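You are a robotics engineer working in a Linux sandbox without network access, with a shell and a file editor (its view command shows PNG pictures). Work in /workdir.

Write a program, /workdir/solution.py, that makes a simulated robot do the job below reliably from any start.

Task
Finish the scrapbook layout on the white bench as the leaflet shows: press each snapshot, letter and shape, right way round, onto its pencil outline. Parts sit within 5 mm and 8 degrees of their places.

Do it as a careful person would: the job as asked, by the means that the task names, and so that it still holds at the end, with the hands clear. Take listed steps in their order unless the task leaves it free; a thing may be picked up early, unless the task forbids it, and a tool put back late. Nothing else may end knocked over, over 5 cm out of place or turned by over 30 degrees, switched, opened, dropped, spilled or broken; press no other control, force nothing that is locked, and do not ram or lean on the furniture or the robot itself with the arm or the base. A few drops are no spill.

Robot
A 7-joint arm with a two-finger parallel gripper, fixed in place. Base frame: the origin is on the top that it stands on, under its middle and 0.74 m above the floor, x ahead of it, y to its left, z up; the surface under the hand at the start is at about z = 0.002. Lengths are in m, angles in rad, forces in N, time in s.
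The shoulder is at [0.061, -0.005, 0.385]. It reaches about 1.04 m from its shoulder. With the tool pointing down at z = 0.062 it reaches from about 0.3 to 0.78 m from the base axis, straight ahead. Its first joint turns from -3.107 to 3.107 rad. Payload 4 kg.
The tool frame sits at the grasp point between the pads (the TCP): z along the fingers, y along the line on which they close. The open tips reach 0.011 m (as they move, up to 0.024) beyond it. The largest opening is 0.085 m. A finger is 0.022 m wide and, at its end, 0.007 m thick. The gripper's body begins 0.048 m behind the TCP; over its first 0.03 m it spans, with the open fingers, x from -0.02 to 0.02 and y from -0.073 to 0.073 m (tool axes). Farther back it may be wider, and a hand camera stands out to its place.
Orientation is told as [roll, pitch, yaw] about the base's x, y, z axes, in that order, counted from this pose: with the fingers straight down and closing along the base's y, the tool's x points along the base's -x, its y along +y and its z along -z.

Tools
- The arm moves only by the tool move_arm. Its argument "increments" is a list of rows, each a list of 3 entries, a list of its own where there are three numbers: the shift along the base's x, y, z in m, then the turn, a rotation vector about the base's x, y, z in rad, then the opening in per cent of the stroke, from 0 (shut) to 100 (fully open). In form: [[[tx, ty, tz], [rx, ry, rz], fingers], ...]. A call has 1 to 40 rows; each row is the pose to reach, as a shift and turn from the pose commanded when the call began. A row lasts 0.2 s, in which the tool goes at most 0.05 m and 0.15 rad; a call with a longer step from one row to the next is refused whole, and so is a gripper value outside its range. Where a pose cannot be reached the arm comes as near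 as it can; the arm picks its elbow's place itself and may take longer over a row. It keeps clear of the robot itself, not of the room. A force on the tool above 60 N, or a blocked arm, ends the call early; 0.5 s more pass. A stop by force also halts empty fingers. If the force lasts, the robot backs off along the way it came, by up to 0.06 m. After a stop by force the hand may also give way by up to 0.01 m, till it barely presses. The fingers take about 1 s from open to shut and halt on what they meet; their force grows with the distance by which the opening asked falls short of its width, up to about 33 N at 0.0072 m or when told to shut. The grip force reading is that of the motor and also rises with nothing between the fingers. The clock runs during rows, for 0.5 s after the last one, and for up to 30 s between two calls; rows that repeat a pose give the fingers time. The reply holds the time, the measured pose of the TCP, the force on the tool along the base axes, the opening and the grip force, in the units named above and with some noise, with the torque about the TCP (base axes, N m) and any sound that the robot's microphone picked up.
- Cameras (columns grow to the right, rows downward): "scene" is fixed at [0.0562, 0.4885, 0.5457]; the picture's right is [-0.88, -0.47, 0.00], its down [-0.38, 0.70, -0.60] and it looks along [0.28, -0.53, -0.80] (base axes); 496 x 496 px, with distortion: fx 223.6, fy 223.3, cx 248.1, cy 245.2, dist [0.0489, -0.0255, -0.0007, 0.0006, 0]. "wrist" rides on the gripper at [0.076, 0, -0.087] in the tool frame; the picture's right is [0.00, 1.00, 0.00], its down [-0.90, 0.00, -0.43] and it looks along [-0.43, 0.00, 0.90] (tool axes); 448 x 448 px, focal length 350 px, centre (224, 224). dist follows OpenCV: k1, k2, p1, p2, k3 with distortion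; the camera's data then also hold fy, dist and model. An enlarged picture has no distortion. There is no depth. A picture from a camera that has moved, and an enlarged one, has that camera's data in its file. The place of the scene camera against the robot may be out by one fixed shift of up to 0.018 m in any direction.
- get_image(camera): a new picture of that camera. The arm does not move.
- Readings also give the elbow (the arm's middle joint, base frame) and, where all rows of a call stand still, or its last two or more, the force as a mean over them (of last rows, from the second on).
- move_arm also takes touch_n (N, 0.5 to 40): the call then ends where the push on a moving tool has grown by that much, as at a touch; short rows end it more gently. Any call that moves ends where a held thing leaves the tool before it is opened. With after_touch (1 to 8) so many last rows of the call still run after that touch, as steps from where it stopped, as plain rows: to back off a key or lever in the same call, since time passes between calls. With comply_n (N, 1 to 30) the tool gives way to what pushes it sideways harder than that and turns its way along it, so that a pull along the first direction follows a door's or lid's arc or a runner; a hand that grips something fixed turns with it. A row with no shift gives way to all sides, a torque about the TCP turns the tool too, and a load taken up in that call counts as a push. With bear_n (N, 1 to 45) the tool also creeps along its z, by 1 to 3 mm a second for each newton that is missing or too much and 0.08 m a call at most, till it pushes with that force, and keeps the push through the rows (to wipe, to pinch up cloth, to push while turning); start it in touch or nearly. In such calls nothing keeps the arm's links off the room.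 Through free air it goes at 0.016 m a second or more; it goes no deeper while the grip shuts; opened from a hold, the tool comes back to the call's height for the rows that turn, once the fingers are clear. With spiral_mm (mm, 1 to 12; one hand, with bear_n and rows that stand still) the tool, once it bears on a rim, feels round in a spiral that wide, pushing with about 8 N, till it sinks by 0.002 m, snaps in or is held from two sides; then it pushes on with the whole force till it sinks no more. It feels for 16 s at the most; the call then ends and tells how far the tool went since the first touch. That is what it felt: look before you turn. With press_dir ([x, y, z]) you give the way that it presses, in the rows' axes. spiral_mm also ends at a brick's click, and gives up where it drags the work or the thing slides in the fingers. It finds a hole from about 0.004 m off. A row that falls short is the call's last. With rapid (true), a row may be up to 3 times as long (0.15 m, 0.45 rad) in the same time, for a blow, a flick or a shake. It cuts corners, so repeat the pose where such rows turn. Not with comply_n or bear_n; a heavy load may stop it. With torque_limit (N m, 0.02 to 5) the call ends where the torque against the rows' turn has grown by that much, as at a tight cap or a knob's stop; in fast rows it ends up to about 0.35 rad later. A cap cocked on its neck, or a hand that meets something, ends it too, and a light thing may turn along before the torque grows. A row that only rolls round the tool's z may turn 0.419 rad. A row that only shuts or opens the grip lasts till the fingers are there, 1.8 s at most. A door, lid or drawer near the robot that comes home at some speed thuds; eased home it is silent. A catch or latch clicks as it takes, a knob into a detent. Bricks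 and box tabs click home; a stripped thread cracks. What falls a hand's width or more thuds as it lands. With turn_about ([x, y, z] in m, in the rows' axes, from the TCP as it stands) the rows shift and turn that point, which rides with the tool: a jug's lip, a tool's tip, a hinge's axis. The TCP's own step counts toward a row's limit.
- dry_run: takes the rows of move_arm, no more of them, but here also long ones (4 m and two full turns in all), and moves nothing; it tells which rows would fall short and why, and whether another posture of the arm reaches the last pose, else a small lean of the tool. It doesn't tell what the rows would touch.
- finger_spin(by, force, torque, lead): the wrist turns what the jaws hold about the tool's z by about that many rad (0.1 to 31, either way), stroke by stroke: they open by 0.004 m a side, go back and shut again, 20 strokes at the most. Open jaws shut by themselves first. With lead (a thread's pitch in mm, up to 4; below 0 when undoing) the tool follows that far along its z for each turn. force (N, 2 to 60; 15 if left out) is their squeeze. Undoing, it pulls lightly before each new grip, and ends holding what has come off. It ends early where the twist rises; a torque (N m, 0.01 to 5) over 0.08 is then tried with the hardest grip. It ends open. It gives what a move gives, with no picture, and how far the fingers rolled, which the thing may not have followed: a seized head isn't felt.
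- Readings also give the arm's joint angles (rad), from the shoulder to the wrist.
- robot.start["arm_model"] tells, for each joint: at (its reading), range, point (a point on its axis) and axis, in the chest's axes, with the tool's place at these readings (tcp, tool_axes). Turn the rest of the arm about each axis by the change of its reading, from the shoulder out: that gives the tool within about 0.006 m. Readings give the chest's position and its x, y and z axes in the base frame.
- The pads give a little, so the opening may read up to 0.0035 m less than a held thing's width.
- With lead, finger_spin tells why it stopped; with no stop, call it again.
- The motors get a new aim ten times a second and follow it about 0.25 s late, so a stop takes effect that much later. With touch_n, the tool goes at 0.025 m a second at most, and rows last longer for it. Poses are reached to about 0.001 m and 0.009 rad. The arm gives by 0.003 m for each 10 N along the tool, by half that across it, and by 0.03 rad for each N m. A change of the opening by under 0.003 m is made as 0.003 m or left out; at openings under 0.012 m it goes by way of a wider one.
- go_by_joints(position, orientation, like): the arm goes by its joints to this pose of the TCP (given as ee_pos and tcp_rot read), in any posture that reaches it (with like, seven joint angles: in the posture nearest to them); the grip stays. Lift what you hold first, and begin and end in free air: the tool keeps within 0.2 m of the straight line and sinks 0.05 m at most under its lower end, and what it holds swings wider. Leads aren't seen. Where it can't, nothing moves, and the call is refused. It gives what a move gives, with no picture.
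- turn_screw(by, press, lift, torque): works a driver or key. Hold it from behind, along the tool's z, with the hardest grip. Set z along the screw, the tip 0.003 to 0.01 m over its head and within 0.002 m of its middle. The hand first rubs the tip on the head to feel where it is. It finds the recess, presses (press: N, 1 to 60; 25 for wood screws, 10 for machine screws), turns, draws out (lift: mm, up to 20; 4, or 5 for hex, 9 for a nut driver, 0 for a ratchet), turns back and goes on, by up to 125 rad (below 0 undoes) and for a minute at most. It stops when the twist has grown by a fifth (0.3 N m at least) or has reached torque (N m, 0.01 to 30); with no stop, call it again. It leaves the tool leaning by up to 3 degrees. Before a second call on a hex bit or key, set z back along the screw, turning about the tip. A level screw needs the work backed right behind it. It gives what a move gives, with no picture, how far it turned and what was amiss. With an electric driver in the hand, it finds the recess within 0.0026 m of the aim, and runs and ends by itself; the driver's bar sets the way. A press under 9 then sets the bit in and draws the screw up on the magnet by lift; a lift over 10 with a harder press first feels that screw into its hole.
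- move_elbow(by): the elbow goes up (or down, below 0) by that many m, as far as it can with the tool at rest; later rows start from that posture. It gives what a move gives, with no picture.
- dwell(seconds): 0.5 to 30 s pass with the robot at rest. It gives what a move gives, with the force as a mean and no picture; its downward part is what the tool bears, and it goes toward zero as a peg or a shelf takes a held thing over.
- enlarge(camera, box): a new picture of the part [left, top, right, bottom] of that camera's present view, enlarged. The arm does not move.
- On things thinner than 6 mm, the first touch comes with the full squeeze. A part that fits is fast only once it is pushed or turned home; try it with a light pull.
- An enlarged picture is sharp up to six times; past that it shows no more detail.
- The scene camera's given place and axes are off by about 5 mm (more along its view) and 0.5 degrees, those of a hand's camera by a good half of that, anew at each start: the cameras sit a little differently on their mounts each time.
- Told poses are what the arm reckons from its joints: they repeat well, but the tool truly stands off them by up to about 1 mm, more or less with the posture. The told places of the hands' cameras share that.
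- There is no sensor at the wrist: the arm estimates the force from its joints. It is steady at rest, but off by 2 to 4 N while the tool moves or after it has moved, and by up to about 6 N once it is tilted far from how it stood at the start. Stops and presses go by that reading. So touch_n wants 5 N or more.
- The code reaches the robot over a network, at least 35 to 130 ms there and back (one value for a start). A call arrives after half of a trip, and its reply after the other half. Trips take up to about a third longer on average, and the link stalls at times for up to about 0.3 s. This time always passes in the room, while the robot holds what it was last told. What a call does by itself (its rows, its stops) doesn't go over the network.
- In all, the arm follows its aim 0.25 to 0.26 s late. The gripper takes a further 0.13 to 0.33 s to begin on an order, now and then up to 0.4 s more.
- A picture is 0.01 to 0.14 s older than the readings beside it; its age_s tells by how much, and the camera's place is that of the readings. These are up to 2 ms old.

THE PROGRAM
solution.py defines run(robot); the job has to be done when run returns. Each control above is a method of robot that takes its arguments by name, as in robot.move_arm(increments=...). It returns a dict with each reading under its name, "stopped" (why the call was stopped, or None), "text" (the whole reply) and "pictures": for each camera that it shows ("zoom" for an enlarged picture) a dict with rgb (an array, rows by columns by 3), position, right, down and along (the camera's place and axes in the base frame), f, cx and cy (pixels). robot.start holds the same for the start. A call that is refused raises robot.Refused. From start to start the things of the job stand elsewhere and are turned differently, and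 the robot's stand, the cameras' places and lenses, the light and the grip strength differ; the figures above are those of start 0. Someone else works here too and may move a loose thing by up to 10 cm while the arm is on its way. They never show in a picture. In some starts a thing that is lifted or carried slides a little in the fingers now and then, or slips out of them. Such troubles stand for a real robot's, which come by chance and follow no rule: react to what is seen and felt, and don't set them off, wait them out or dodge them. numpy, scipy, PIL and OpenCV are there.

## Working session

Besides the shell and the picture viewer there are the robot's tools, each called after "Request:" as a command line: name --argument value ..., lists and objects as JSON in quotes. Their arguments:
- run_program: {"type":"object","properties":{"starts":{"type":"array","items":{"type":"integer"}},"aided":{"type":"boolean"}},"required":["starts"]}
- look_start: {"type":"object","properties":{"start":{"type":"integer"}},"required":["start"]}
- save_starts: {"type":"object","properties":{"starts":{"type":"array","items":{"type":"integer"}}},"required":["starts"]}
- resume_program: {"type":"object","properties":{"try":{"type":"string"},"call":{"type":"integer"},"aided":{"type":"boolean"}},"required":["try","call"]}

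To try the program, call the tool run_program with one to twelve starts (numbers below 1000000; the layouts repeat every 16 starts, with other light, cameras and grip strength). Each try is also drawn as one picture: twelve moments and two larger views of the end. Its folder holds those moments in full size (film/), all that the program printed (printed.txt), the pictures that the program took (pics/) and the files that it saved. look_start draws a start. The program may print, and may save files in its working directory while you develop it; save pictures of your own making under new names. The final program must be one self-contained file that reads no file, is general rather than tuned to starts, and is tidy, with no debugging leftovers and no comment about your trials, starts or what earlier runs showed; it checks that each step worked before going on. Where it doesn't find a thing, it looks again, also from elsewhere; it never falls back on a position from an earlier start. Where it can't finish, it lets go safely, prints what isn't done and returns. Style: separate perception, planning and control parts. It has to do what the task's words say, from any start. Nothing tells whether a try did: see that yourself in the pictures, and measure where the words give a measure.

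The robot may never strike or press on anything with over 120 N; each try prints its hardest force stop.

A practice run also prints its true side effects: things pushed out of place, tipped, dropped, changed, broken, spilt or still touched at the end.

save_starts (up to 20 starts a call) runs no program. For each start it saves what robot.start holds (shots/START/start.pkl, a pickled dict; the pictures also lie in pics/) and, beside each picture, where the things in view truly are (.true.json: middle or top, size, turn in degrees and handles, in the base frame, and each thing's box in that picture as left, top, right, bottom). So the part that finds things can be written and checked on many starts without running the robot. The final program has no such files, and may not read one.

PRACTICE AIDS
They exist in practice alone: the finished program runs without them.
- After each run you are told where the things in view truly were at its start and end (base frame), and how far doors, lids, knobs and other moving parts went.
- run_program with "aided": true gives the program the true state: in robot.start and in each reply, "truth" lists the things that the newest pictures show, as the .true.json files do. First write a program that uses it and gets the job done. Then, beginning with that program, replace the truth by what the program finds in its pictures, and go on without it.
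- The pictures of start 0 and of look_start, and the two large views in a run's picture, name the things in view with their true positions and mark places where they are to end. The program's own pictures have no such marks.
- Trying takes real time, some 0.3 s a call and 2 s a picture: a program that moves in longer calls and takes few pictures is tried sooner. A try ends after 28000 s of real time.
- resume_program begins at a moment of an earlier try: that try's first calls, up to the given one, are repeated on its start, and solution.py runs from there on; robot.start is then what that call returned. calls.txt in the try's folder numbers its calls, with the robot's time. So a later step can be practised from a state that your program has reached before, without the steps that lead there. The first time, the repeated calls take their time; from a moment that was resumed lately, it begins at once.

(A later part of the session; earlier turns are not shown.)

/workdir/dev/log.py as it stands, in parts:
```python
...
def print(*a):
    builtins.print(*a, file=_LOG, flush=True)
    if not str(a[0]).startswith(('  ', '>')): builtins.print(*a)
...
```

View /workdir/start0/pics/000_scene.png

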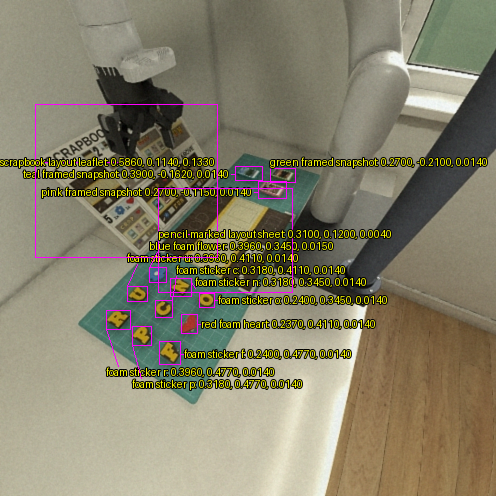

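Request:
run_program --starts '[17,18,20,22,23,25]'

```text
start 17: the program ran to its end; ended at 757 s after 530 calls; force stops 0; side effects: none; picture: runs/025_start17/film.png
truly, at the start (base frame, m): foam sticker c middle [0.318, 0.461, 0.014], turned -90.0 degrees; foam sticker r middle [0.396, 0.527, 0.014], turned -90.0 degrees; foam sticker o middle [0.24, 0.395, 0.014], turned -90.0 degrees; foam sticker p middle [0.318, 0.527, 0.014], turned -90.0 degrees; foam sticker f middle [0.24, 0.527, 0.014], turned -90.0 degrees; foam sticker u middle [0.396, 0.461, 0.014], turned -90.0 degrees; foam sticker n middle [0.318, 0.395, 0.014], turned -90.0 degrees; teal framed snapshot middle [0.39, -0.112, 0.014], turned -90.0 degrees; pink framed snapshot middle [0.27, -0.065, 0.014], turned -90.0 degrees; green framed snapshot middle [0.27, -0.16, 0.014], turned -90.0 degrees; red foam heart middle [0.237, 0.461, 0.014], turned -90.0 degrees; blue foam flower middle [0.396, 0.395, 0.015], turned -90.0 degrees; pencil marked layout sheet middle [0.31, 0.17, 0.004], turned -90.0 degrees
truly, at the end (base frame, m): foam sticker c middle [0.417, 0.278, 0.008], turned -91.0 degrees; foam sticker r middle [0.417, 0.238, 0.008], turned -90.0 degrees; foam sticker o middle [0.417, 0.196, 0.008], turned -85.0 degrees; foam sticker p middle [0.416, 0.16, 0.008], turned -91.0 degrees; foam sticker f middle [0.203, 0.142, 0.008], turned -90.0 degrees; foam sticker u middle [0.203, 0.102, 0.008], turned -90.0 degrees; foam sticker n middle [0.203, 0.062, 0.008], turned -90.0 degrees; teal framed snapshot middle [0.311, 0.258, 0.007], turned -90.0 degrees; pink framed snapshot middle [0.31, 0.17, 0.007], turned -90.0 degrees; green framed snapshot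 middle [0.309, 0.082, 0.007], turned -90.0 degrees; red foam heart middle [0.414, 0.07, 0.007], turned -90.0 degrees; blue foam flower middle [0.203, 0.26, 0.008], turned -90.0 degrees; pencil marked layout sheet middle [0.31, 0.171, 0.004], turned -90.0 degrees; scrapbook layout leaflet middle [0.589, 0.12, 0.133], turned -90.0 degrees
All parts are pressed onto their outlines.
real 784 cpu 67 calls 530

start 18: the program ran to its end; ended at 736 s after 517 calls; force stops 0; side effects: none; picture: runs/025_start18/film.png
truly, at the start (base frame, m): foam sticker c middle [0.318, 0.461, 0.014], turned -90.0 degrees; foam sticker r middle [0.396, 0.527, 0.014], turned -90.0 degrees; foam sticker o middle [0.24, 0.395, 0.014], turned -90.0 degrees; foam sticker p middle [0.318, 0.527, 0.014], turned -90.0 degrees; foam sticker f middle [0.24, 0.527, 0.014], turned -90.0 degrees; foam sticker u middle [0.396, 0.461, 0.014], turned -90.0 degrees; foam sticker n middle [0.318, 0.395, 0.014], turned -90.0 degrees; teal framed snapshot middle [0.39, -0.112, 0.014], turned -90.0 degrees; pink framed snapshot middle [0.27, -0.065, 0.014], turned -90.0 degrees; green framed snapshot middle [0.27, -0.16, 0.014], turned -90.0 degrees; red foam heart middle [0.237, 0.461, 0.014], turned -90.0 degrees; blue foam flower middle [0.396, 0.395, 0.015], turned -90.0 degrees; scrapbook layout leaflet middle [0.585, 0.201, 0.133], turned -91.0 degrees; pencil marked layout sheet middle [0.31, 0.17, 0.004], turned -90.0 degrees
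truly, at the end (base frame, m): foam sticker c middle [0.418, 0.278, 0.008], turned -91.0 degrees; foam sticker r middle [0.418, 0.237, 0.008], turned -91.0 degrees; foam sticker o middle [0.417, 0.2, 0.008], turned -92.0 degrees; foam sticker p middle [0.417, 0.158, 0.008], turned -91.0 degrees; foam sticker f middle [0.203, 0.141, 0.008], turned -90.0 degrees; foam sticker u middle [0.204, 0.102, 0.008], turned -90.0 degrees; foam sticker n middle [0.202, 0.062, 0.008], turned -91.0 degrees; teal framed snapshot middle [0.311, 0.259, 0.007], turned -90.0 degrees; pink framed snapshot middle [0.31, 0.171, 0.007], turned -90.0 degrees; green framed snapshot middle [0.31, 0.082, 0.007], turned -90.0 degrees; red foam heart middle [0.414, 0.071, 0.007], turned -90.0 degrees; blue foam flower middle [0.202, 0.26, 0.008], turned -90.0 degrees; pencil marked layout sheet middle [0.31, 0.171, 0.004], turned -90.0 degrees; scrapbook layout leaflet middle [0.585, 0.201, 0.133], turned -91.0 degrees
While laying the letter N: stopped in row 3: the held thing left the tool; the commanded pose is now the measured one
All parts are pressed onto their outlines.
real 738 cpu 68 calls 517

start 20: the program ran to its end; ended at 625 s after 456 calls; force stops 0; side effects: none; picture: runs/025_start20/film.png
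truly, at the start (base frame, m): foam sticker c middle [0.318, 0.411, 0.014], turned -90.0 degrees; foam sticker r middle [0.396, 0.477, 0.014], turned -90.0 degrees; foam sticker o middle [0.24, 0.345, 0.014], turned -90.0 degrees; foam sticker p middle [0.318, 0.477, 0.014], turned -90.0 degrees; foam sticker f middle [0.24, 0.477, 0.014], turned -90.0 degrees; foam sticker u middle [0.396, 0.411, 0.014], turned -90.0 degrees; foam sticker n middle [0.318, 0.345, 0.014], turned -90.0 degrees; teal framed snapshot middle [0.39, -0.162, 0.014], turned -90.0 degrees; pink framed snapshot middle [0.27, -0.115, 0.014], turned -90.0 degrees; green framed snapshot middle [0.27, -0.21, 0.014], turned -90.0 degrees; red foam heart middle [0.237, 0.411, 0.014], turned -90.0 degrees; blue foam flower middle [0.396, 0.345, 0.015], turned -90.0 degrees
truly, at the end (base frame, m): foam sticker c middle [0.417, 0.228, 0.008], turned -94.0 degrees; foam sticker r middle [0.417, 0.189, 0.008], turned -91.0 degrees; foam sticker o middle [0.417, 0.148, 0.008], turned -87.0 degrees; foam sticker p middle [0.417, 0.107, 0.008], turned -91.0 degrees; foam sticker f middle [0.203, 0.092, 0.008], turned -91.0 degrees; foam sticker u middle [0.203, 0.051, 0.008], turned -90.0 degrees; foam sticker n middle [0.203, 0.013, 0.008], turned -91.0 degrees; teal framed snapshot middle [0.309, 0.207, 0.007], turned -90.0 degrees; pink framed snapshot middle [0.31, 0.121, 0.007], turned -90.0 degrees; green framed snapshot middle [0.308, 0.032, 0.007], turned -90.0 degrees; red foam heart middle [0.416, 0.021, 0.007], turned -90.0 degrees; blue foam flower middle [0.204, 0.209, 0.008], turned -89.0 degrees; pencil marked layout sheet middle [0.31, 0.12, 0.004], turned -90.0 degrees; scrapbook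 layout leaflet middle [0.582, 0.115, 0.133], turned -91.0 degrees
All parts are pressed onto their outlines.
real 655 cpu 62 calls 456

start 22: the program ran to its end; ended at 660 s after 495 calls; force stops 0; side effects: none; picture: runs/025_start22/film.png
truly, at the start (base frame, m): foam sticker c middle [0.318, 0.411, 0.014], turned -90.0 degrees; foam sticker r middle [0.396, 0.477, 0.014], turned -90.0 degrees; foam sticker o middle [0.24, 0.345, 0.014], turned -90.0 degrees; foam sticker p middle [0.318, 0.477, 0.014], turned -90.0 degrees; foam sticker f middle [0.24, 0.477, 0.014], turned -90.0 degrees; foam sticker u middle [0.396, 0.411, 0.014], turned -90.0 degrees; foam sticker n middle [0.318, 0.345, 0.014], turned -90.0 degrees; teal framed snapshot middle [0.39, -0.162, 0.014], turned -90.0 degrees; pink framed snapshot middle [0.27, -0.115, 0.014], turned -90.0 degrees; green framed snapshot middle [0.27, -0.21, 0.014], turned -90.0 degrees; red foam heart middle [0.237, 0.411, 0.014], turned -90.0 degrees; blue foam flower middle [0.396, 0.345, 0.015], turned -90.0 degrees; scrapbook layout leaflet middle [0.58, 0.135, 0.133], turned -90.0 degrees; pencil marked layout sheet middle [0.31, 0.12, 0.004], turned -90.0 degrees
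truly, at the end (base frame, m): foam sticker c middle [0.418, 0.229, 0.008], turned -90.0 degrees; foam sticker r middle [0.418, 0.187, 0.008], turned -92.0 degrees; foam sticker o middle [0.416, 0.149, 0.008], turned -87.0 degrees; foam sticker p middle [0.417, 0.11, 0.008], turned -92.0 degrees; foam sticker f middle [0.205, 0.092, 0.008], turned -91.0 degrees; foam sticker u middle [0.203, 0.05, 0.008], turned -90.0 degrees; foam sticker n middle [0.204, 0.013, 0.008], turned -90.0 degrees; teal framed snapshot middle [0.31, 0.208, 0.007], turned -90.0 degrees; pink framed snapshot middle [0.31, 0.119, 0.007], turned -90.0 degrees; green framed snapshot middle [0.31, 0.033, 0.007], turned -89.0 degrees; red foam heart middle [0.415, 0.021, 0.007], turned -90.0 degrees; blue foam flower middle [0.204, 0.21, 0.008], turned -90.0 degrees; pencil marked layout sheet middle [0.31, 0.12, 0.004], turned -90.0 degrees; scrapbook layout leaflet middle [0.58, 0.135, 0.133], turned -90.0 degrees
All parts are pressed onto their outlines.
real 701 cpu 66 calls 495

start 23: the program ran to its end; ended at 696 s after 499 calls; force stops 0; side effects: none; picture: runs/025_start23/film.png
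truly, at the start (base frame, m): foam sticker c middle [0.586, 0.136, 0.014], turned -135.0 degrees; foam sticker r middle [0.688, 0.128, 0.014], turned -135.0 degrees; foam sticker o middle [0.484, 0.145, 0.014], turned -135.0 degrees; foam sticker p middle [0.633, 0.183, 0.014], turned -135.0 degrees; foam sticker f middle [0.578, 0.238, 0.014], turned -135.0 degrees; foam sticker u middle [0.641, 0.081, 0.014], turned -135.0 degrees; foam sticker n middle [0.54, 0.09, 0.014], turned -135.0 degrees; teal framed snapshot middle [0.232, -0.32, 0.014], turned -135.0 degrees; pink framed snapshot middle [0.18, -0.202, 0.014], turned -135.0 degrees; green framed snapshot middle [0.113, -0.269, 0.014], turned -135.0 degrees; red foam heart middle [0.529, 0.194, 0.014], turned -135.0 degrees; blue foam flower middle [0.595, 0.035, 0.015], turned -135.0 degrees; scrapbook layout leaflet middle [0.571, -0.253, 0.133], turned -134.0 degrees; pencil marked layout sheet middle [0.375, -0.064, 0.004], turned -135.0 degrees
truly, at the end (base frame, m): foam sticker c middle [0.527, -0.064, 0.008], turned -136.0 degrees; foam sticker r middle [0.498, -0.09, 0.008], turned -135.0 degrees; foam sticker o middle [0.47, -0.119, 0.008], turned -133.0 degrees; foam sticker p middle [0.442, -0.148, 0.008], turned -136.0 degrees; foam sticker f middle [0.281, -0.009, 0.008], turned -136.0 degrees; foam sticker u middle [0.251, -0.037, 0.008], turned -134.0 degrees; foam sticker n middle [0.223, -0.065, 0.008], turned -135.0 degrees; teal framed snapshot middle [0.437, -0.001, 0.007], turned -135.0 degrees; pink framed snapshot middle [0.376, -0.065, 0.007], turned -135.0 degrees; green framed snapshot middle [0.314, -0.127, 0.007], turned -135.0 degrees; red foam heart middle [0.377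, -0.207, 0.007], turned -135.0 degrees; blue foam flower middle [0.363, 0.075, 0.008], turned -135.0 degrees; pencil marked layout sheet middle [0.376, -0.064, 0.004], turned -135.0 degrees; scrapbook layout leaflet middle [0.571, -0.253, 0.133], turned -134.0 degrees
All parts are pressed onto their outlines.
real 713 cpu 67 calls 499

start 25: the program ran to its end; ended at 931 s after 616 calls; force stops 0; side effects: none; picture: runs/025_start25/film.png
truly, at the start (base frame, m): foam sticker c middle [0.318, 0.311, 0.014], turned -90.0 degrees; foam sticker r middle [0.396, 0.377, 0.014], turned -90.0 degrees; foam sticker o middle [0.24, 0.245, 0.014], turned -90.0 degrees; foam sticker p middle [0.318, 0.377, 0.014], turned -90.0 degrees; foam sticker f middle [0.24, 0.377, 0.014], turned -90.0 degrees; foam sticker u middle [0.396, 0.311, 0.014], turned -90.0 degrees; foam sticker n middle [0.318, 0.245, 0.014], turned -90.0 degrees; teal framed snapshot middle [0.39, -0.262, 0.014], turned -90.0 degrees; pink framed snapshot middle [0.27, -0.215, 0.014], turned -90.0 degrees; green framed snapshot middle [0.27, -0.31, 0.014], turned -90.0 degrees; red foam heart middle [0.237, 0.311, 0.014], turned -90.0 degrees; blue foam flower middle [0.396, 0.245, 0.015], turned -90.0 degrees; scrapbook layout leaflet middle [0.587, 0.04, 0.133], turned -89.0 degrees; pencil marked layout sheet middle [0.31, 0.02, 0.004], turned -90.0 degrees
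truly, at the end (base frame, m): foam sticker c middle [0.418, 0.129, 0.008], turned -90.0 degrees; foam sticker r middle [0.417, 0.087, 0.008], turned -91.0 degrees; foam sticker o middle [0.417, 0.05, 0.008], turned -95.0 degrees; foam sticker p middle [0.417, 0.009, 0.008], turned -89.0 degrees; foam sticker f middle [0.204, -0.009, 0.008], turned -90.0 degrees; foam sticker u middle [0.205, -0.049, 0.008], turned -90.0 degrees; foam sticker n middle [0.204, -0.088, 0.008], turned -90.0 degrees; teal framed snapshot middle [0.31, 0.108, 0.007], turned -90.0 degrees; pink framed snapshot middle [0.311, 0.02, 0.007], turned -90.0 degrees; green framed snapshot middle [0.311, -0.068, 0.007], turned -90.0 degrees; red foam heart middle [0.414, -0.079, 0.007], turned -90.0 degrees; blue foam flower middle [0.203, 0.109, 0.008], turned -90.0 degrees; pencil marked layout sheet middle [0.311, 0.02, 0.004], turned -90.0 degrees; scrapbook layout leaflet middle [0.587, 0.04, 0.133], turned -89.0 degrees
While laying the green snapshot: stopped in row 11: the held thing left the tool; the commanded pose is now the measured one
While laying the letter N: stopped in row 11: the held thing left the tool; the commanded pose is now the measured one
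All parts are pressed onto their outlines.
real 914 cpu 81 calls 616
```

```bash
cd /workdir && for s in 17 20 22 25; do echo == $s; grep -n -E "letter O|calibrate" runs/025_start$s/log.txt | cut -c1-200; done
```

```text
== 17
18:    calibrate [0.3093 0.1724 0.0114 4.7053] [0.312  0.1689 0.0113 4.7054] -> [0.3097 0.1699 0.0042 4.7054 0.     0.    ] mount [-0.001853, -0.029677, -0.102527, -0.001246, 0.00062, 9.8e-05] 0.08928
28:    calibrate [0.3097 0.1699 0.0042 4.7054] [0.3097 0.1699 0.0042 4.7054] -> [0.3096 0.1701 0.0042 4.711  0.     0.    ] mount [-0.002515, -0.029764, -0.102695, -0.00136, 0.002693, -0.005153] 0.153
36:    sight6 letter O [ 0.2397  0.3953  0.0178  4.7084 -0.0155  0.0056] like 0.99 share 1.00 dguess [ 0.4  1.2  3.6 -0.1] 
58:    sight6 letter O [ 0.2382  0.3946  0.0149  4.6682 -0.0352  0.0236] like 0.99 share 1.00 dguess [-1.4 -0.7 -2.9 -2.3] 
59:    triang letter O [ 0.2394  0.3952  0.0167  4.6964 -0.0227  0.0128] tiltdeg 1.5 
292:> lay letter O
293:> approach letter O 
297:    sight3 letter O [ 0.2392  0.3953  0.0167  4.7032 -0.0227  0.0128] like 0.98 share 0.99 dguess [-0.1  0.1  0.   0.4] 
298:> grasp letter O grip 90 twist -6.28 lean 0.0 tip -2.2
303:> carry letter O grip 90 twist -6.28 lean 0.0 tip -2.2 
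307:    sight3 letter O [0.4157 0.1986 0.0395 4.6388 0.     0.    ] like 0.81 share 0.84 dguess [-0.6  0.3  0.  -4.1] 
314:    sight3 letter O [0.4103 0.195  0.0112 4.5946 0.     0.    ] like 0.98 share 0.98 dguess [-6.  -3.3  0.  -6.7] 
322:    sight6 letter O [ 0.4103  0.1942  0.0114  4.598  -0.016  -0.0159] like 0.99 share 1.00 dguess [ 0.6 -0.1 -2.8 -6.5] 
327:    sight6 letter O [ 0.4103  0.1947  0.0109  4.613  -0.018  -0.0091] like 0.99 share 1.00 dguess [-0.1  0.5 -0.5  0.9] 
328:    triang letter O [ 0.4103  0.1942  0.0099  4.5992 -0.0235  0.0007] tiltdeg 1.3 
340:> approach letter O 
344:    sight3 letter O [0.4102 0.1947 0.0112 4.5928 0.     0.    ] like 0.98 share 0.97 dguess [-0.1  0.5  0.  -0.4] 
345:> grasp letter O grip 90 twist -6.28 lean 0.0 tip 0.4
350:> carry letter O grip 90 twist -6.28 lean 0.0 tip 0.4 
354:    sight3 letter O [0.4158 0.2007 0.0372 4.6146 0.     0.    ] like 0.80 share 0.72 dguess [-0.5  2.4  0.  -5.5] 
361:    sight3 letter O [0.4163 0.1967 0.0112 4.8006 0.     0.    ] like 0.98 share 0.94 dguess [ 0.  -1.5  0.   5.1] 
362:> press letter O
374:    sight3 letter O [0.4169 0.1968 0.0112 4.8017 0.     0.    ] like 0.98 share 1.00 dguess [0.5 0.1 0.  0.1] 
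460:    sight3 letter O [0.4162 0.196  0.0116 4.8044 0.     0.    ] like 0.99 share 1.00 dguess [-0.5 -3.   0.   5.3] 
587:    sight3 letter O [0.4159 0.1958 0.0115 4.8036 0.     0.    ] like 0.99 share 1.00 dguess [-0.5 -2.9  0.   5.3] 
719:    sight3 letter O [0.4163 0.196  0.0114 4.8047 0.     0.    ] like 0.99 share 1.00 dguess [-0.7 -3.   0.   5.4] 
== 20
18:    calibrate [0.3119 0.1197 0.0066 4.7135] [0.3095 0.1192 0.0069 4.7135] -> [0.3106 0.1201 0.004  4.7135 0.     0.    ] mount [-0.000289, -0.032264, -0.10836, 0.002091, 0.000154, 7.4e-05] 0.085714
29:    calibrate [0.3106 0.1201 0.004  4.7135] [0.3106 0.1201 0.004  4.7135] -> [0.3104 0.1201 0.004  4.7107 0.     0.    ] mount [-0.000324, -0.032248, -0.108696, 0.002051, -0.000187, 0.002954] 0.146
39:    sight6 letter O [ 0.2414  0.3455  0.0181  4.7064 -0.0219  0.0004] like 0.99 share 1.00 dguess [ 1.1  1.5  4.1 -0.2] 
61:    sight6 letter O [0.2403 0.3447 0.0162 4.7347 0.0243 0.021 ] like 0.98 share 1.00 dguess [-1.1 -0.9 -1.9  1.6] 
62:    triang letter O [0.2405 0.345  0.0152 4.72   0.0059 0.0351] tiltdeg 2.0 
279:> lay letter O
280:> approach letter O 
284:    sight3 letter O [0.2406 0.3449 0.0152 4.7519 0.0059 0.0351] like 0.96 share 0.63 dguess [ 0.1 -0.1  0.   1.8] 
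285:> grasp letter O grip 90 twist -6.28 lean 0.0 tip -2.7
290:> carry letter O grip 90 twist -6.28 lean 0.0 tip -2.7 
294:    sight3 letter O [0.4171 0.1485 0.0397 4.6292 0.     0.    ] like 0.83 share 0.84 dguess [-0.1  0.3  0.  -4.7] 
301:    sight3 letter O [0.4171 0.1489 0.011  4.7519 0.     0.    ] like 0.98 share 0.96 dguess [-0.   0.7  0.   2.4] 
302:> press letter O
313:    sight3 letter O [0.4172 0.149  0.011  4.7624 0.     0.    ] like 0.98 share 0.96 dguess [0.1 0.1 0.  0.6] 
399:    sight3 letter O [0.4171 0.1479 0.0116 4.7674 0.     0.    ] like 0.99 share 1.00 dguess [-1.1 -0.4  0.   3.2] 
526:    sight3 letter O [0.416  0.1481 0.0119 4.7703 0.     0.    ] like 0.99 share 1.00 dguess [-1.1 -0.6  0.   3.4] 
621:    sight3 letter O [0.4165 0.148  0.0117 4.7686 0.     0.    ] like 0.99 share 1.00 dguess [-1.2 -0.5  0.   3.3] 
== 22
18:    calibrate [0.3112 0.1202 0.     4.7106] [0.3097 0.1208 0.0001 4.7104] -> [0.3103 0.1201 0.0041 4.7106 0.     0.    ] mount [-0.001404, -0.030038, -0.114974, 0.000213, 0.002075, 0.000323] 0.0999
29:    calibrate [0.3103 0.1201 0.0041 4.7106] [0.3103 0.1201 0.0041 4.7106] -> [0.3102 0.1202 0.0041 4.712  0.     0.    ] mount [-0.00157, -0.029982, -0.115251, 0.000223, 0.002534, -0.001256] 0.1461
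37:    sight6 letter O [ 0.2406  0.3453  0.0182  4.7085 -0.0178 -0.004 ] like 0.99 share 1.00 dguess [ 1.   1.1  4.  -0.2] 
59:    sight6 letter O [ 0.2396  0.3447  0.016   4.6824 -0.0289  0.017 ] like 0.99 share 1.00 dguess [-1.  -0.6 -2.1 -1.5] 
60:    triang letter O [ 0.2402  0.3452  0.0169  4.6981 -0.0229  0.0104] tiltdeg 1.4 
261:> lay letter O
262:> approach letter O 
266:    sight3 letter O [ 0.2398  0.3452  0.0169  4.7287 -0.0229  0.0104] like 0.98 share 0.91 dguess [-0.4  0.1  0.   1.8] 
267:> grasp letter O grip 90 twist -6.28 lean 0.0 tip -2.2
272:> carry letter O grip 90 twist -6.28 lean 0.0 tip -2.2 
276:    sight3 letter O [0.4172 0.1479 0.0393 4.6532 0.     0.    ] like 0.83 share 0.87 dguess [ 0.3 -0.5  0.  -3.4] 
283:    sight3 letter O [0.4162 0.149  0.0111 4.7589 0.     0.    ] like 0.98 share 0.96 dguess [-0.6  0.5  0.   2.7] 
284:> press letter O
296:    sight3 letter O [0.4162 0.1489 0.0111 4.7577 0.     0.    ] like 0.98 share 0.96 dguess [ 0.  -0.   0.  -0.1] 
450:    sight3 letter O [0.4161 0.1489 0.0117 4.7597 0.     0.    ] like 0.99 share 1.00 dguess [-1.4 -0.1  0.   2.7] 
576:    sight3 letter O [0.4156 0.1488 0.0118 4.7602 0.     0.    ] like 0.99 share 1.00 dguess [-1.5 -0.1  0.   2.7] 
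671:    sight3 letter O [0.4158 0.1489 0.0117 4.76   0.     0.    ] like 0.99 share 1.00 dguess [-1.5 -0.2  0.   2.7] 
== 25
18:    calibrate [0.3088 0.0209 0.004  4.7165] [0.3102 0.0182 0.0041 4.7167] -> [0.3102 0.0199 0.004  4.7166 0.     0.    ] mount [-0.000571, -0.034795, -0.111526, -0.001455, -0.000379, -1.5e-05] 0.06
29:    calibrate [0.3102 0.0199 0.004  4.7166] [0.3102 0.0199 0.004  4.7166] -> [0.3101 0.02   0.004  4.7116 0.     0.    ] mount [-0.000166, -0.035609, -0.111805, -0.003724, -0.001921, 0.004634] 0.20
37:    sight6 letter O [ 0.2405  0.2448  0.0171  4.7045 -0.0273  0.002 ] like 0.99 share 1.00 dguess [ 0.9  0.8  3.2 -0.4] 
59:    sight6 letter O [ 0.2391  0.2435  0.0148  4.6717 -0.0292  0.023 ] like 0.99 share 1.00 dguess [-1.4 -1.2 -2.3 -1.9] 
60:    triang letter O [ 0.2404  0.2448  0.0171  4.7043 -0.0164  0.0066] tiltdeg 1.0 
293:> lay letter O
294:> approach letter O 
298:    sight3 letter O [ 0.2402  0.245   0.0171  4.7027 -0.0164  0.0066] like 0.98 share 1.00 dguess [-0.2  0.1  0.  -0.1] 
299:> grasp letter O grip 90 twist -6.28 lean 0.0 tip -2.1
305:> carry letter O grip 90 twist -6.28 lean 0.0 tip -2.1 
309:    sight3 letter O [0.4165 0.0486 0.0391 4.8164 0.     0.    ] like 0.80 share 0.81 dguess [-0.3  0.4  0.   6. ] 
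316:    sight3 letter O [0.4119 0.0516 0.011  4.7913 0.     0.    ] like 0.98 share 1.00 dguess [-4.9  3.4  0.   4.6] 
324:    sight6 letter O [ 0.4119  0.0513  0.0109  4.7958 -0.0272  0.0078] like 0.99 share 1.00 dguess [ 0.4  0.5 -3.1  4.8] 
329:    sight6 letter O [ 0.4118  0.052   0.0112  4.8095 -0.01   -0.0073] like 0.99 share 1.00 dguess [-0.   0.7  0.3  0.8] 
330:    triang letter O [ 0.4118  0.0513  0.01    4.7941 -0.0182  0.0024] tiltdeg 1.1 
342:> approach letter O 
346:    sight3 letter O [0.4113 0.0509 0.011  4.8033 0.     0.    ] like 0.98 share 1.00 dguess [-0.5 -0.3  0.   0.5] 
347:> grasp letter O grip 90 twist -9.42 lean 0.0 tip 0.4
352:> carry letter O grip 90 twist -9.42 lean 0.0 tip 0.4 
356:    sight3 letter O [0.4164 0.0471 0.037  4.7846 0.     0.    ] like 0.88 share 0.81 dguess [-0.4 -1.1  0.   4.2] 
363:    sight3 letter O [0.4171 0.0491 0.011  4.6329 0.     0.    ] like 0.98 share 1.00 dguess [ 0.2  0.9  0.  -4.5] 
364:> press letter O
376:    sight3 letter O [0.417  0.0495 0.011  4.6347 0.     0.    ] like 0.98 share 1.00 dguess [-0.1  0.4  0.   0.1] 
530:    sight3 letter O [0.4171 0.0495 0.0113 4.6358 0.     0.    ] like 0.99 share 1.00 dguess [-0.5  1.1  0.  -4.4] 
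745:    sight3 letter O [0.4167 0.0495 0.0115 4.6346 0.     0.    ] like 0.99 share 1.00 dguess [-0.5  1.1  0.  -4.4] 
841:    sight3 letter O [0.4172 0.0498 0.0111 4.6339 0.     0.    ] like 0.99 share 1.00 dguess [-0.3  1.   0.  -4.5] 
```

View /workdir/runs/025_start17/film.png

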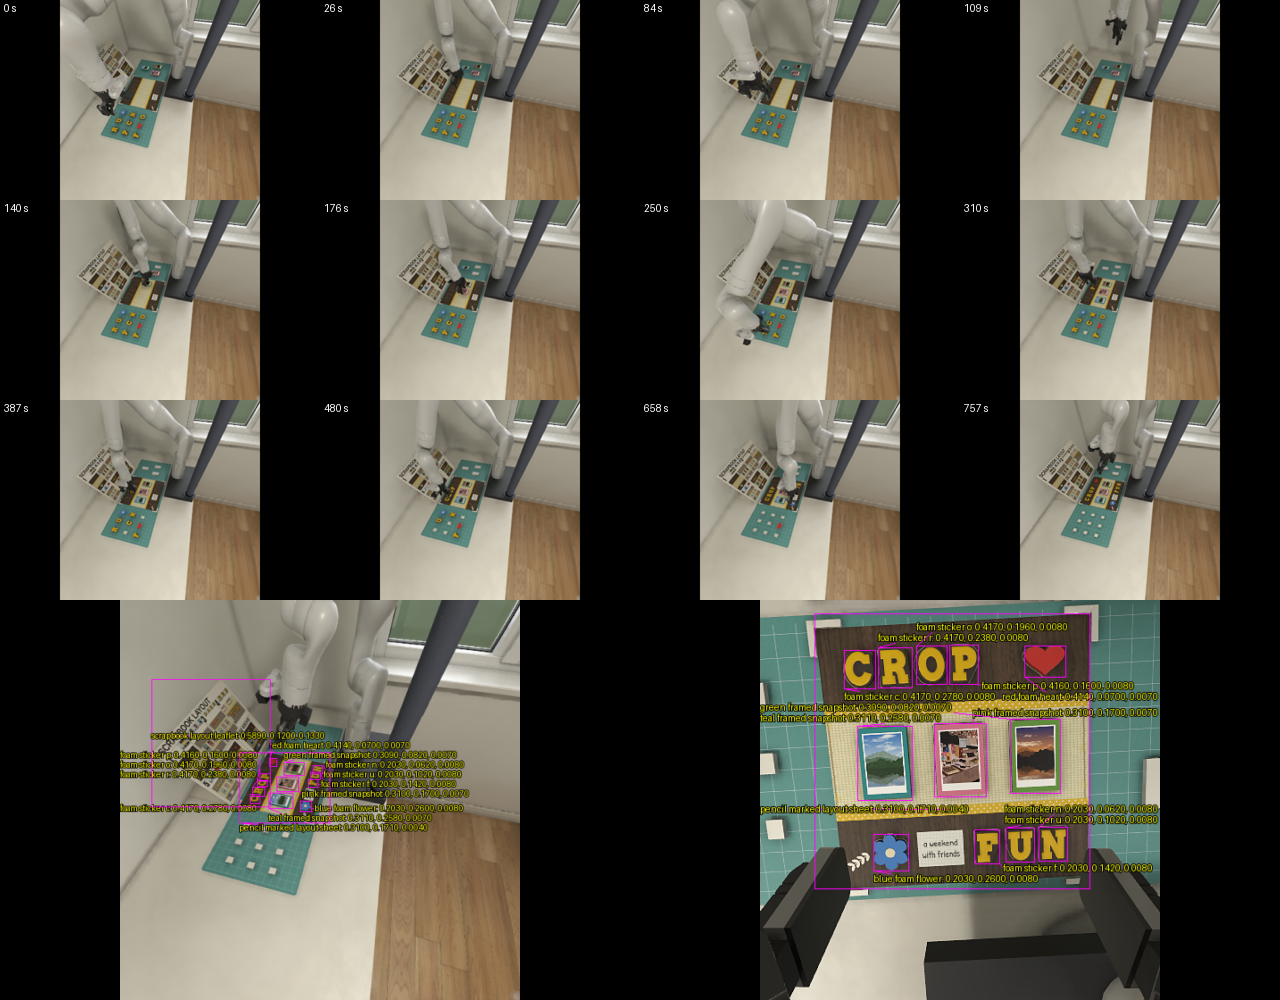

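```bash
cd /workdir && sed -n 297,316p runs/025_start17/log.txt | cut -c1-220; sed -n 344,362p runs/025_start17/log.txt | cut -c1-220; cat dev/show.py
```

```text
    sight3 letter O [ 0.2392  0.3953  0.0167  4.7032 -0.0227  0.0128] like 0.98 share 0.99 dguess [-0.1  0.1  0.   0.4] 
> grasp letter O grip 90 twist -6.28 lean 0.0 tip -2.2
  #210 t333.6 n3 [0.2394, 0.3951, 0.047] [-0.003, -0.007, -1.578] F [0.3, -0.9, 2.5] w 0.0528 0.0 q [1.13, 0.89, -0.02, 1.9, 0.05, 0.36, 0.38] el 0.65   
  #211 t335.4 n6T [0.2389, 0.3953, 0.0304] [-0.003, -0.007, -1.578] F [1.2, -0.4, 1.6] w 0.0528 0.0 q [1.13, 0.92, -0.02, 1.89, 0.05, 0.33, 0.38] el 0.64   
  #212 t337.3 n3 [0.2391, 0.3953, 0.0309] [-0.002, -0.005, -1.578] F [1.0, -1.2, 2.2] w 0.0361 4.2 q [1.13, 0.92, -0.02, 1.89, 0.05, 0.33, 0.38] el 0.64   
  #213 t338.5 n3 [0.2391, 0.3953, 0.0309] [-0.002, -0.005, -1.578] F [1.3, -1.0, 2.3] w 0.0361 3.8 q [1.13, 0.92, -0.02, 1.89, 0.05, 0.33, 0.38] el 0.64   
> carry letter O grip 90 twist -6.28 lean 0.0 tip -2.2 
  #214 t339.9 n4 [0.239, 0.3949, 0.0529] [-0.002, -0.005, -1.578] F [-0.4, -0.6, -1.0] w 0.0361 3.5 q [1.13, 0.87, -0.02, 1.9, 0.05, 0.38, 0.38] el 0.66   
  #215 t343.1 n12 [0.4161, 0.1977, 0.0529] [0.003, -0.002, -1.576] F [-0.9, 0.9, 0.2] w 0.0361 3.7 q [0.44, 0.85, -0.1, 2.0, 0.27, 0.3, 0.8] el 0.66   
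  #216 pic get_image
    sight3 letter O [0.4157 0.1986 0.0395 4.6388 0.     0.    ] like 0.81 share 0.84 dguess [-0.6  0.3  0.  -4.1] 
  #217 t344.5 n3 [0.4164, 0.1975, 0.0365] [0.004, 0.005, -1.503] F [0.4, -0.4, 2.3] w 0.0361 4.2 q [0.43, 0.9, -0.1, 2.0, 0.31, 0.26, 0.85] el 0.65   
  #218 t346.4 n5T [0.4176, 0.198, 0.0271] [0.004, 0.005, -1.503] F [-0.7, -1.0, 3.2] w 0.0361 3.7 q [0.43, 0.92, -0.1, 1.99, 0.31, 0.24, 0.84] el 0.64 stopped in row 5: the force on the tool changed by as much as was ask
  #219 t347.6 n3 [0.4166, 0.1979, 0.0274] [-0.005, 0.004, -1.503] F [-0.3, 0.6, 1.9] w 0.0524 0.1 q [0.42, 0.92, -0.11, 1.98, 0.31, 0.26, 0.85] el 0.64   
  #220 t348.8 n3 [0.4161, 0.1983, 0.0421] [-0.005, 0.004, -1.503] F [0.7, -0.5, -0.9] w 0.0524 0.0 q [0.42, 0.88, -0.12, 1.99, 0.31, 0.29, 0.85] el 0.65   
  #221 t350.2 n4 [0.4173, 0.1972, 0.0825] [-0.005, 0.004, -1.503] F [0.3, 0.2, -1.1] w 0.0524 0.1 q [0.38, 0.79, -0.16, 1.99, 0.3, 0.39, 0.87] el 0.68   
  #222 pic get_image
    sight3 letter O [0.4103 0.195  0.0112 4.5946 0.     0.    ] like 0.98 share 0.98 dguess [-6.  -3.3  0.  -6.7] 
  #223 t351.6 n3 [0.4171, 0.1972, 0.0822] [0.003, 0.005, -1.503] F [0.9, 0.0, -0.6] w 0.0 10.8 q [0.39, 0.78, -0.16, 2.0, 0.3, 0.37, 0.86] el 0.68   
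  #224 t353.9 n3 [0.4173, 0.1972, 0.082] [-0.004, 0.003, -1.503] F [-0.5, -0.7, 0.8] w 0.0429 0.1 q [0.38, 0.79, -0.16, 1.99, 0.3, 0.39, 0.86] el 0.68   
    sight3 letter O [0.4102 0.1947 0.0112 4.5928 0.     0.    ] like 0.98 share 0.97 dguess [-0.1  0.5  0.  -0.4] 
> grasp letter O grip 90 twist -6.28 lean 0.0 tip 0.4
  #245 t383.2 n3 [0.4104, 0.1943, 0.0419] [0.004, 0.002, -1.686] F [-0.8, -0.7, 2.4] w 0.0524 0.0 q [0.5, 0.87, -0.0, 2.02, 0.01, 0.24, 0.94] el 0.66   
  #246 t384.8 n5T [0.4107, 0.1943, 0.0275] [0.005, 0.002, -1.686] F [-0.3, -0.2, 1.7] w 0.0524 0.1 q [0.5, 0.91, -0.0, 2.02, 0.01, 0.21, 0.94] el 0.64   
  #247 t386.0 n3 [0.4108, 0.1943, 0.0275] [0.005, 0.002, -1.686] F [-0.4, -0.4, 1.8] w 0.0363 3.1 q [0.5, 0.91, -0.0, 2.02, 0.01, 0.21, 0.94] el 0.64   
  #248 t387.2 n3 [0.4096, 0.1939, 0.0277] [-0.004, 0.0, -1.686] F [0.3, -0.5, 1.7] w 0.0363 3.6 q [0.5, 0.91, -0.0, 2.01, 0.01, 0.22, 0.94] el 0.64   
> carry letter O grip 90 twist -6.28 lean 0.0 tip 0.4 
  #249 t388.7 n4 [0.4104, 0.1942, 0.0529] [-0.004, 0.0, -1.686] F [0.5, -1.1, -1.3] w 0.0363 3.2 q [0.5, 0.84, -0.01, 2.02, 0.02, 0.28, 0.94] el 0.66   
  #250 t390.0 n3 [0.4164, 0.1991, 0.053] [0.002, 0.001, -1.578] F [-0.5, -1.7, 1.5] w 0.0363 3.5 q [0.49, 0.85, -0.03, 2.0, 0.07, 0.3, 1.0] el 0.66   
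  #251 pic get_image
    sight3 letter O [0.4158 0.2007 0.0372 4.6146 0.     0.    ] like 0.80 share 0.72 dguess [-0.5  2.4  0.  -5.5] 
  #252 t391.4 n3 [0.4168, 0.1961, 0.0362] [0.002, 0.0, -1.476] F [0.8, -1.3, 1.9] w 0.0363 3.1 q [0.47, 0.89, -0.04, 2.0, 0.12, 0.26, 1.05] el 0.65   
  #253 t393.1 n4T [0.4172, 0.1961, 0.0272] [0.002, 0.0, -1.478] F [0.9, -1.4, 2.5] w 0.0363 3.5 q [0.48, 0.92, -0.04, 1.99, 0.12, 0.24, 1.05] el 0.64 stopped in row 4: the force on the tool changed by as much as was aske
  #254 t394.3 n3 [0.4172, 0.1961, 0.0271] [0.002, 0.0, -1.478] F [0.8, -1.6, 1.8] w 0.0519 0.1 q [0.48, 0.92, -0.04, 1.99, 0.12, 0.24, 1.05] el 0.64   
  #255 t395.5 n3 [0.4172, 0.1961, 0.0423] [0.002, 0.0, -1.478] F [1.2, -1.4, -1.4] w 0.0519 0.1 q [0.47, 0.88, -0.04, 2.0, 0.12, 0.27, 1.05] el 0.65   
  #256 t396.7 n3 [0.4167, 0.1961, 0.0824] [-0.005, 0.0, -1.478] F [0.9, -1.9, 0.4] w 0.0519 0.0 q [0.45, 0.78, -0.06, 1.99, 0.12, 0.38, 1.05] el 0.68   
  #257 pic get_image
    sight3 letter O [0.4163 0.1967 0.0112 4.8006 0.     0.    ] like 0.98 share 0.94 dguess [ 0.  -1.5  0.   5.1] 
> press letter O
import sys,numpy as np
from PIL import Image
ims=[np.array(Image.open(f'{sys.argv[1]}/p{int(n):04d}.png').convert('RGB').resize((448,448))) for n in sys.argv[2:]]
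while len(ims)%3 and len(ims)>3: ims.append(np.zeros_like(ims[0]))
Image.fromarray(np.vstack([np.hstack(ims[i:i+3]) for i in range(0,len(ims),3)])).save('v/a.png')
```

```bash
cd /workdir && cat > dev/t13.py <<'E'
import re,glob,collections,numpy as np
rows=collections.defaultdict(list)
for f in sorted(glob.glob('runs/02[0-9]_start*/log.txt')+glob.glob('runs/01[5-9]_start*/log.txt')):
    L=open(f).read().split('\n')
    for i,l in enumerate(L):
        m=re.match(r'> carry (.*) grip (\d+) twist (\S+) lean (\S+) tip (\S+)',l)
        if not m: continue
        name=m.group(1); s=[]
        for k in L[i+1:i+40]:
            if k.startswith('>') or k.startswith('DROP') or 'left the tool' in k: break
            mm=re.match(r'\s+sight3 '+name+r' \[(.*?)\] like (\S+) share (\S+) dguess \[(.*?)\]',k)
            if mm: s.append((np.array(mm.group(1).split(),float),float(mm.group(2)),float(mm.group(3)),np.array(mm.group(4).split(),float)))
        if len(s)>=2 and s[0][0][2]>0.025 and s[1][0][2]<0.02:
            rows[name].append((f[5:-8],m.group(2),m.group(4),m.group(5),s[0],s[1]))
for n,r in rows.items():
    a=np.array([[x[4][3][3],x[5][3][3],np.hypot(*x[4][3][:2]),np.hypot(*x[5][3][:2]),x[4][1]] for x in r])
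    print(f'{n:16s} n {len(r)} inhand yaw rms {np.sqrt((a[:,0]**2).mean()):.1f} after rms {np.sqrt((a[:,1]**2).mean()):.1f} corr {np.corrcoef(a[:,0],a[:,1])[0,1]:.2f}  pos inhand {np.median(a[:,2]):.1f} after {np.median(a[:,3]):.1f} >2.5: {(a[:,3]>2.5).sum()} like {np.median(a[:,4]):.2f}')
for x in rows['letter O']: print(x[:4],x[4][1:],x[5][1:])
E
python3 dev/t13.py
```

```text
green snapshot   n 33 inhand yaw rms 8.5 after rms 0.4 corr -0.78  pos inhand 0.9 after 0.7 >2.5: 2 like 0.83
pink snapshot    n 31 inhand yaw rms 0.6 after rms 0.4 corr 0.25  pos inhand 1.1 after 0.8 >2.5: 1 like 0.76
teal snapshot    n 31 inhand yaw rms 0.3 after rms 0.3 corr -0.02  pos inhand 0.8 after 0.7 >2.5: 0 like 0.81
letter P         n 36 inhand yaw rms 3.0 after rms 5.1 corr -0.29  pos inhand 1.1 after 1.1 >2.5: 8 like 0.88
letter O         n 38 inhand yaw rms 2.7 after rms 5.6 corr -0.36  pos inhand 0.8 after 1.0 >2.5: 6 like 0.83
letter R         n 39 inhand yaw rms 1.7 after rms 2.7 corr -0.07  pos inhand 1.1 after 1.3 >2.5: 8 like 0.82
letter C         n 38 inhand yaw rms 1.6 after rms 4.1 corr -0.23  pos inhand 0.9 after 0.9 >2.5: 8 like 0.85
letter N         n 26 inhand yaw rms 0.3 after rms 0.4 corr -0.37  pos inhand 0.9 after 0.8 >2.5: 1 like 0.92
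letter U         n 24 inhand yaw rms 0.4 after rms 0.3 corr -0.30  pos inhand 0.9 after 0.6 >2.5: 0 like 0.93
letter F         n 27 inhand yaw rms 0.8 after rms 0.9 corr -0.93  pos inhand 1.0 after 0.8 >2.5: 3 like 0.90
flower           n 27 inhand yaw rms 3.0 after rms 3.1 corr -0.07  pos inhand 0.9 after 0.6 >2.5: 3 like 0.73
heart            n 25 inhand yaw rms 2.6 after rms 3.5 corr -0.55  pos inhand 0.9 after 1.2 >2.5: 2 like 0.82
('016_start1', '90', '0.0', '-2.4') (0.81, 0.76, array([-0.5,  0.2,  0. ,  3.1])) (0.98, 0.99, array([ 0.1, -1.1,  0. , -1.7]))
('016_start2', '90', '0.0', '-2.1') (0.83, 0.96, array([-0.2,  1. ,  0. , -2.2])) (0.98, 1.0, array([ 6.2, -2. ,  0. , 10.7]))
('016_start2', '90', '0.0', '0.4') (0.88, 0.91, array([-0.5,  0.2,  0. ,  0.4])) (0.98, 0.97, array([ 0.1,  0.1,  0. , -0.4]))
('016_start4', '90', '0.0', '-2.1') (0.79, 0.58, array([-0.4,  0.7,  0. ,  3.1])) (0.98, 0.96, array([-0.3, -1.2,  0. , -2.6]))
('016_start5', '90', '0.0', '-2.1') (0.79, 0.68, array([-0.2,  0.5,  0. , -2.5])) (0.98, 0.98, array([ 1. , -1. ,  0. ,  1.8]))
('016_start7', '90', '0.0', '-2.5') (0.81, 0.72, array([-0.5, -0.4,  0. , -2.7])) (0.98, 0.95, array([1.1, 0.7, 0. , 1.6]))
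('016_start9', '90', '0.0', '-2.3') (0.85, 0.93, array([ 0. ,  0.6,  0. , -3.2])) (0.97, 0.97, array([ 0.1, -0. ,  0. ,  1.4]))
('019_start0', '90', '0.1', '0.4') (0.83, 0.91, array([ 0.6, -0.1,  0. , -0.2])) (0.98, 1.0, array([-0.2, -0.4,  0. , -0.5]))
('019_start3', '0', '0.0', '0.4') (0.88, 0.93, array([ 0.1, -0.3,  0. ,  0.7])) (0.98, 0.91, array([ 0.1,  0.6,  0. , -0.3]))
('019_start3', '90', '0.0', '0.4') (0.9, 0.9, array([-1. , -0.9,  0. ,  3.8])) (0.98, 0.94, array([ 0.8,  0.6,  0. , -3.2]))
('020_start13', '90', '0.0', '0.4') (0.9, 0.65, array([-0.6, -1.2,  0. ,  1.6])) (0.98, 0.97, array([ 0.7,  0.8,  0. , -1.5]))
('020_start6', '0', '0.0', '-2.0') (0.68, 0.44, array([-1.2, -0.4,  0. ,  1.3])) (0.98, 0.95, array([-1.5, -0.2,  0. ,  3.2]))
('020_start6', '90', '0.1', '0.4') (0.83, 0.81, array([-0.8,  1.1,  0. , -4.8])) (0.98, 0.96, array([ 0.8, -0.3,  0. ,  5.3]))
('020_start6', '90', '0.0', '0.4') (0.9, 0.84, array([ 0.7, -0.1,  0. ,  0.4])) (0.98, 0.93, array([-0.7,  0.2,  0. , -0. ]))
('022_start11', '0', '0.0', '0.4') (0.87, 0.93, array([ 0.4, -0.2,  0. ,  1. ])) (0.98, 0.99, array([-0.2, -0. ,  0. , -0.8]))
('022_start11', '90', '0.1', '0.4') (0.84, 0.93, array([-0.6, -0.1,  0. ,  0.6])) (0.98, 0.97, array([ 0.1,  0.4,  0. , -1.1]))
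('022_start14', '90', '0.0', '0.4') (0.9, 0.92, array([-0.9, -1. ,  0. , -1.5])) (0.98, 0.97, array([0.7, 1.2, 0. , 1.1]))
('023_start0', '90', '0.0', '-2.1') (0.83, 0.96, array([-1.2,  1.6,  0. , -2.5])) (0.98, 1.0, array([-5.8,  4.3,  0. , 20.8]))
('023_start0', '90', '0.0', '0.4') (0.9, 0.84, array([ 1. , -0.9,  0. ,  0.2])) (0.98, 1.0, array([-1. ,  0.4,  0. , -0.3]))
('023_start12', '90', '0.0', '-2.2') (0.84, 0.99, array([-0.5,  1.2,  0. ,  0.2])) (0.98, 0.97, array([ 1. , -0.2,  0. , -0.1]))
('023_start15', '90', '0.0', '-2.1') (0.81, 0.78, array([-1.3, -1.3,  0. , -3.1])) (0.97, 0.9, array([ 0.1, -0.8,  0. ,  2. ]))
('023_start3', '90', '0.0', '-2.3') (0.8, 0.58, array([-1.1, -1.6,  0. , -1.3])) (0.98, 0.89, array([0.4, 0.5, 0. , 0.1]))
('023_start5', '90', '0.0', '-2.2') (0.81, 0.83, array([ 0.1,  0.6,  0. , -2.7])) (0.98, 0.94, array([ 5.8,  3.1,  0. , -7. ]))
('023_start5', '90', '0.0', '0.4') (0.88, 0.93, array([-0.6, -0.6,  0. ,  0.6])) (0.98, 0.97, array([ 1. ,  1.6,  0. , -0.9]))
('023_start8', '90', '0.0', '-2.3') (0.82, 0.94, array([-0.6, -0.7,  0. , -1.2])) (0.98, 1.0, array([-0. ,  0.7,  0. ,  0.9]))
('024_start1', '90', '0.1', '0.4') (0.84, 0.95, array([0.6, 0.4, 0. , 0.8])) (0.98, 1.0, array([-0.6, -0.1,  0. , -0.2]))
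('024_start10', '90', '0.1', '0.4') (0.81, 0.73, array([-0.9,  1.1,  0. ,  2.7])) (0.98, 0.96, array([ 0.1, -1.2,  0. , -2.4]))
('024_start9', '0', '0.0', '0.4') (0.88, 0.95, array([ 0.8, -0.3,  0. ,  0.1])) (0.98, 0.97, array([-0.4,  0.5,  0. ,  0.1]))
('024_start9', '90', '0.8', '0.4') (0.92, 1.0, array([ 0.7, -1.3,  0. , -0.7])) (0.96, 0.98, array([-0.4,  0.2,  0. ,  0.3]))
('025_start17', '90', '0.0', '-2.2') (0.81, 0.84, array([-0.6,  0.3,  0. , -4.1])) (0.98, 0.98, array([-6. , -3.3,  0. , -6.7]))
('025_start17', '90', '0.0', '0.4') (0.8, 0.72, array([-0.5,  2.4,  0. , -5.5])) (0.98, 0.94, array([ 0. , -1.5,  0. ,  5.1]))
('025_start18', '90', '0.0', '-2.2') (0.82, 0.86, array([-1.2,  0.1,  0. , -3.5])) (0.98, 0.97, array([-6.1,  4. ,  0. , 20. ]))
('025_start18', '90', '0.0', '0.4') (0.91, 0.93, array([-0.3, -0.4,  0. ,  1.9])) (0.98, 1.0, array([ 0.4,  0.9,  0. , -2. ]))
('025_start20', '90', '0.0', '-2.7') (0.83, 0.84, array([-0.1,  0.3,  0. , -4.7])) (0.98, 0.96, array([-0. ,  0.7,  0. ,  2.4]))
('025_start22', '90', '0.0', '-2.2') (0.83, 0.87, array([ 0.3, -0.5,  0. , -3.4])) (0.98, 0.96, array([-0.6,  0.5,  0. ,  2.7]))
('025_start23', '90', '0.0', '-2.0') (0.82, 0.78, array([-0.2,  0.4,  0. , -1.1])) (0.97, 0.98, array([-0.6,  0.3,  0. ,  1.5]))
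('025_start25', '90', '0.0', '-2.1') (0.8, 0.81, array([-0.3,  0.4,  0. ,  6. ])) (0.98, 1.0, array([-4.9,  3.4,  0. ,  4.6]))
('025_start25', '90', '0.0', '0.4') (0.88, 0.81, array([-0.4, -1.1,  0. ,  4.2])) (0.98, 1.0, array([ 0.2,  0.9,  0. , -4.5]))
```

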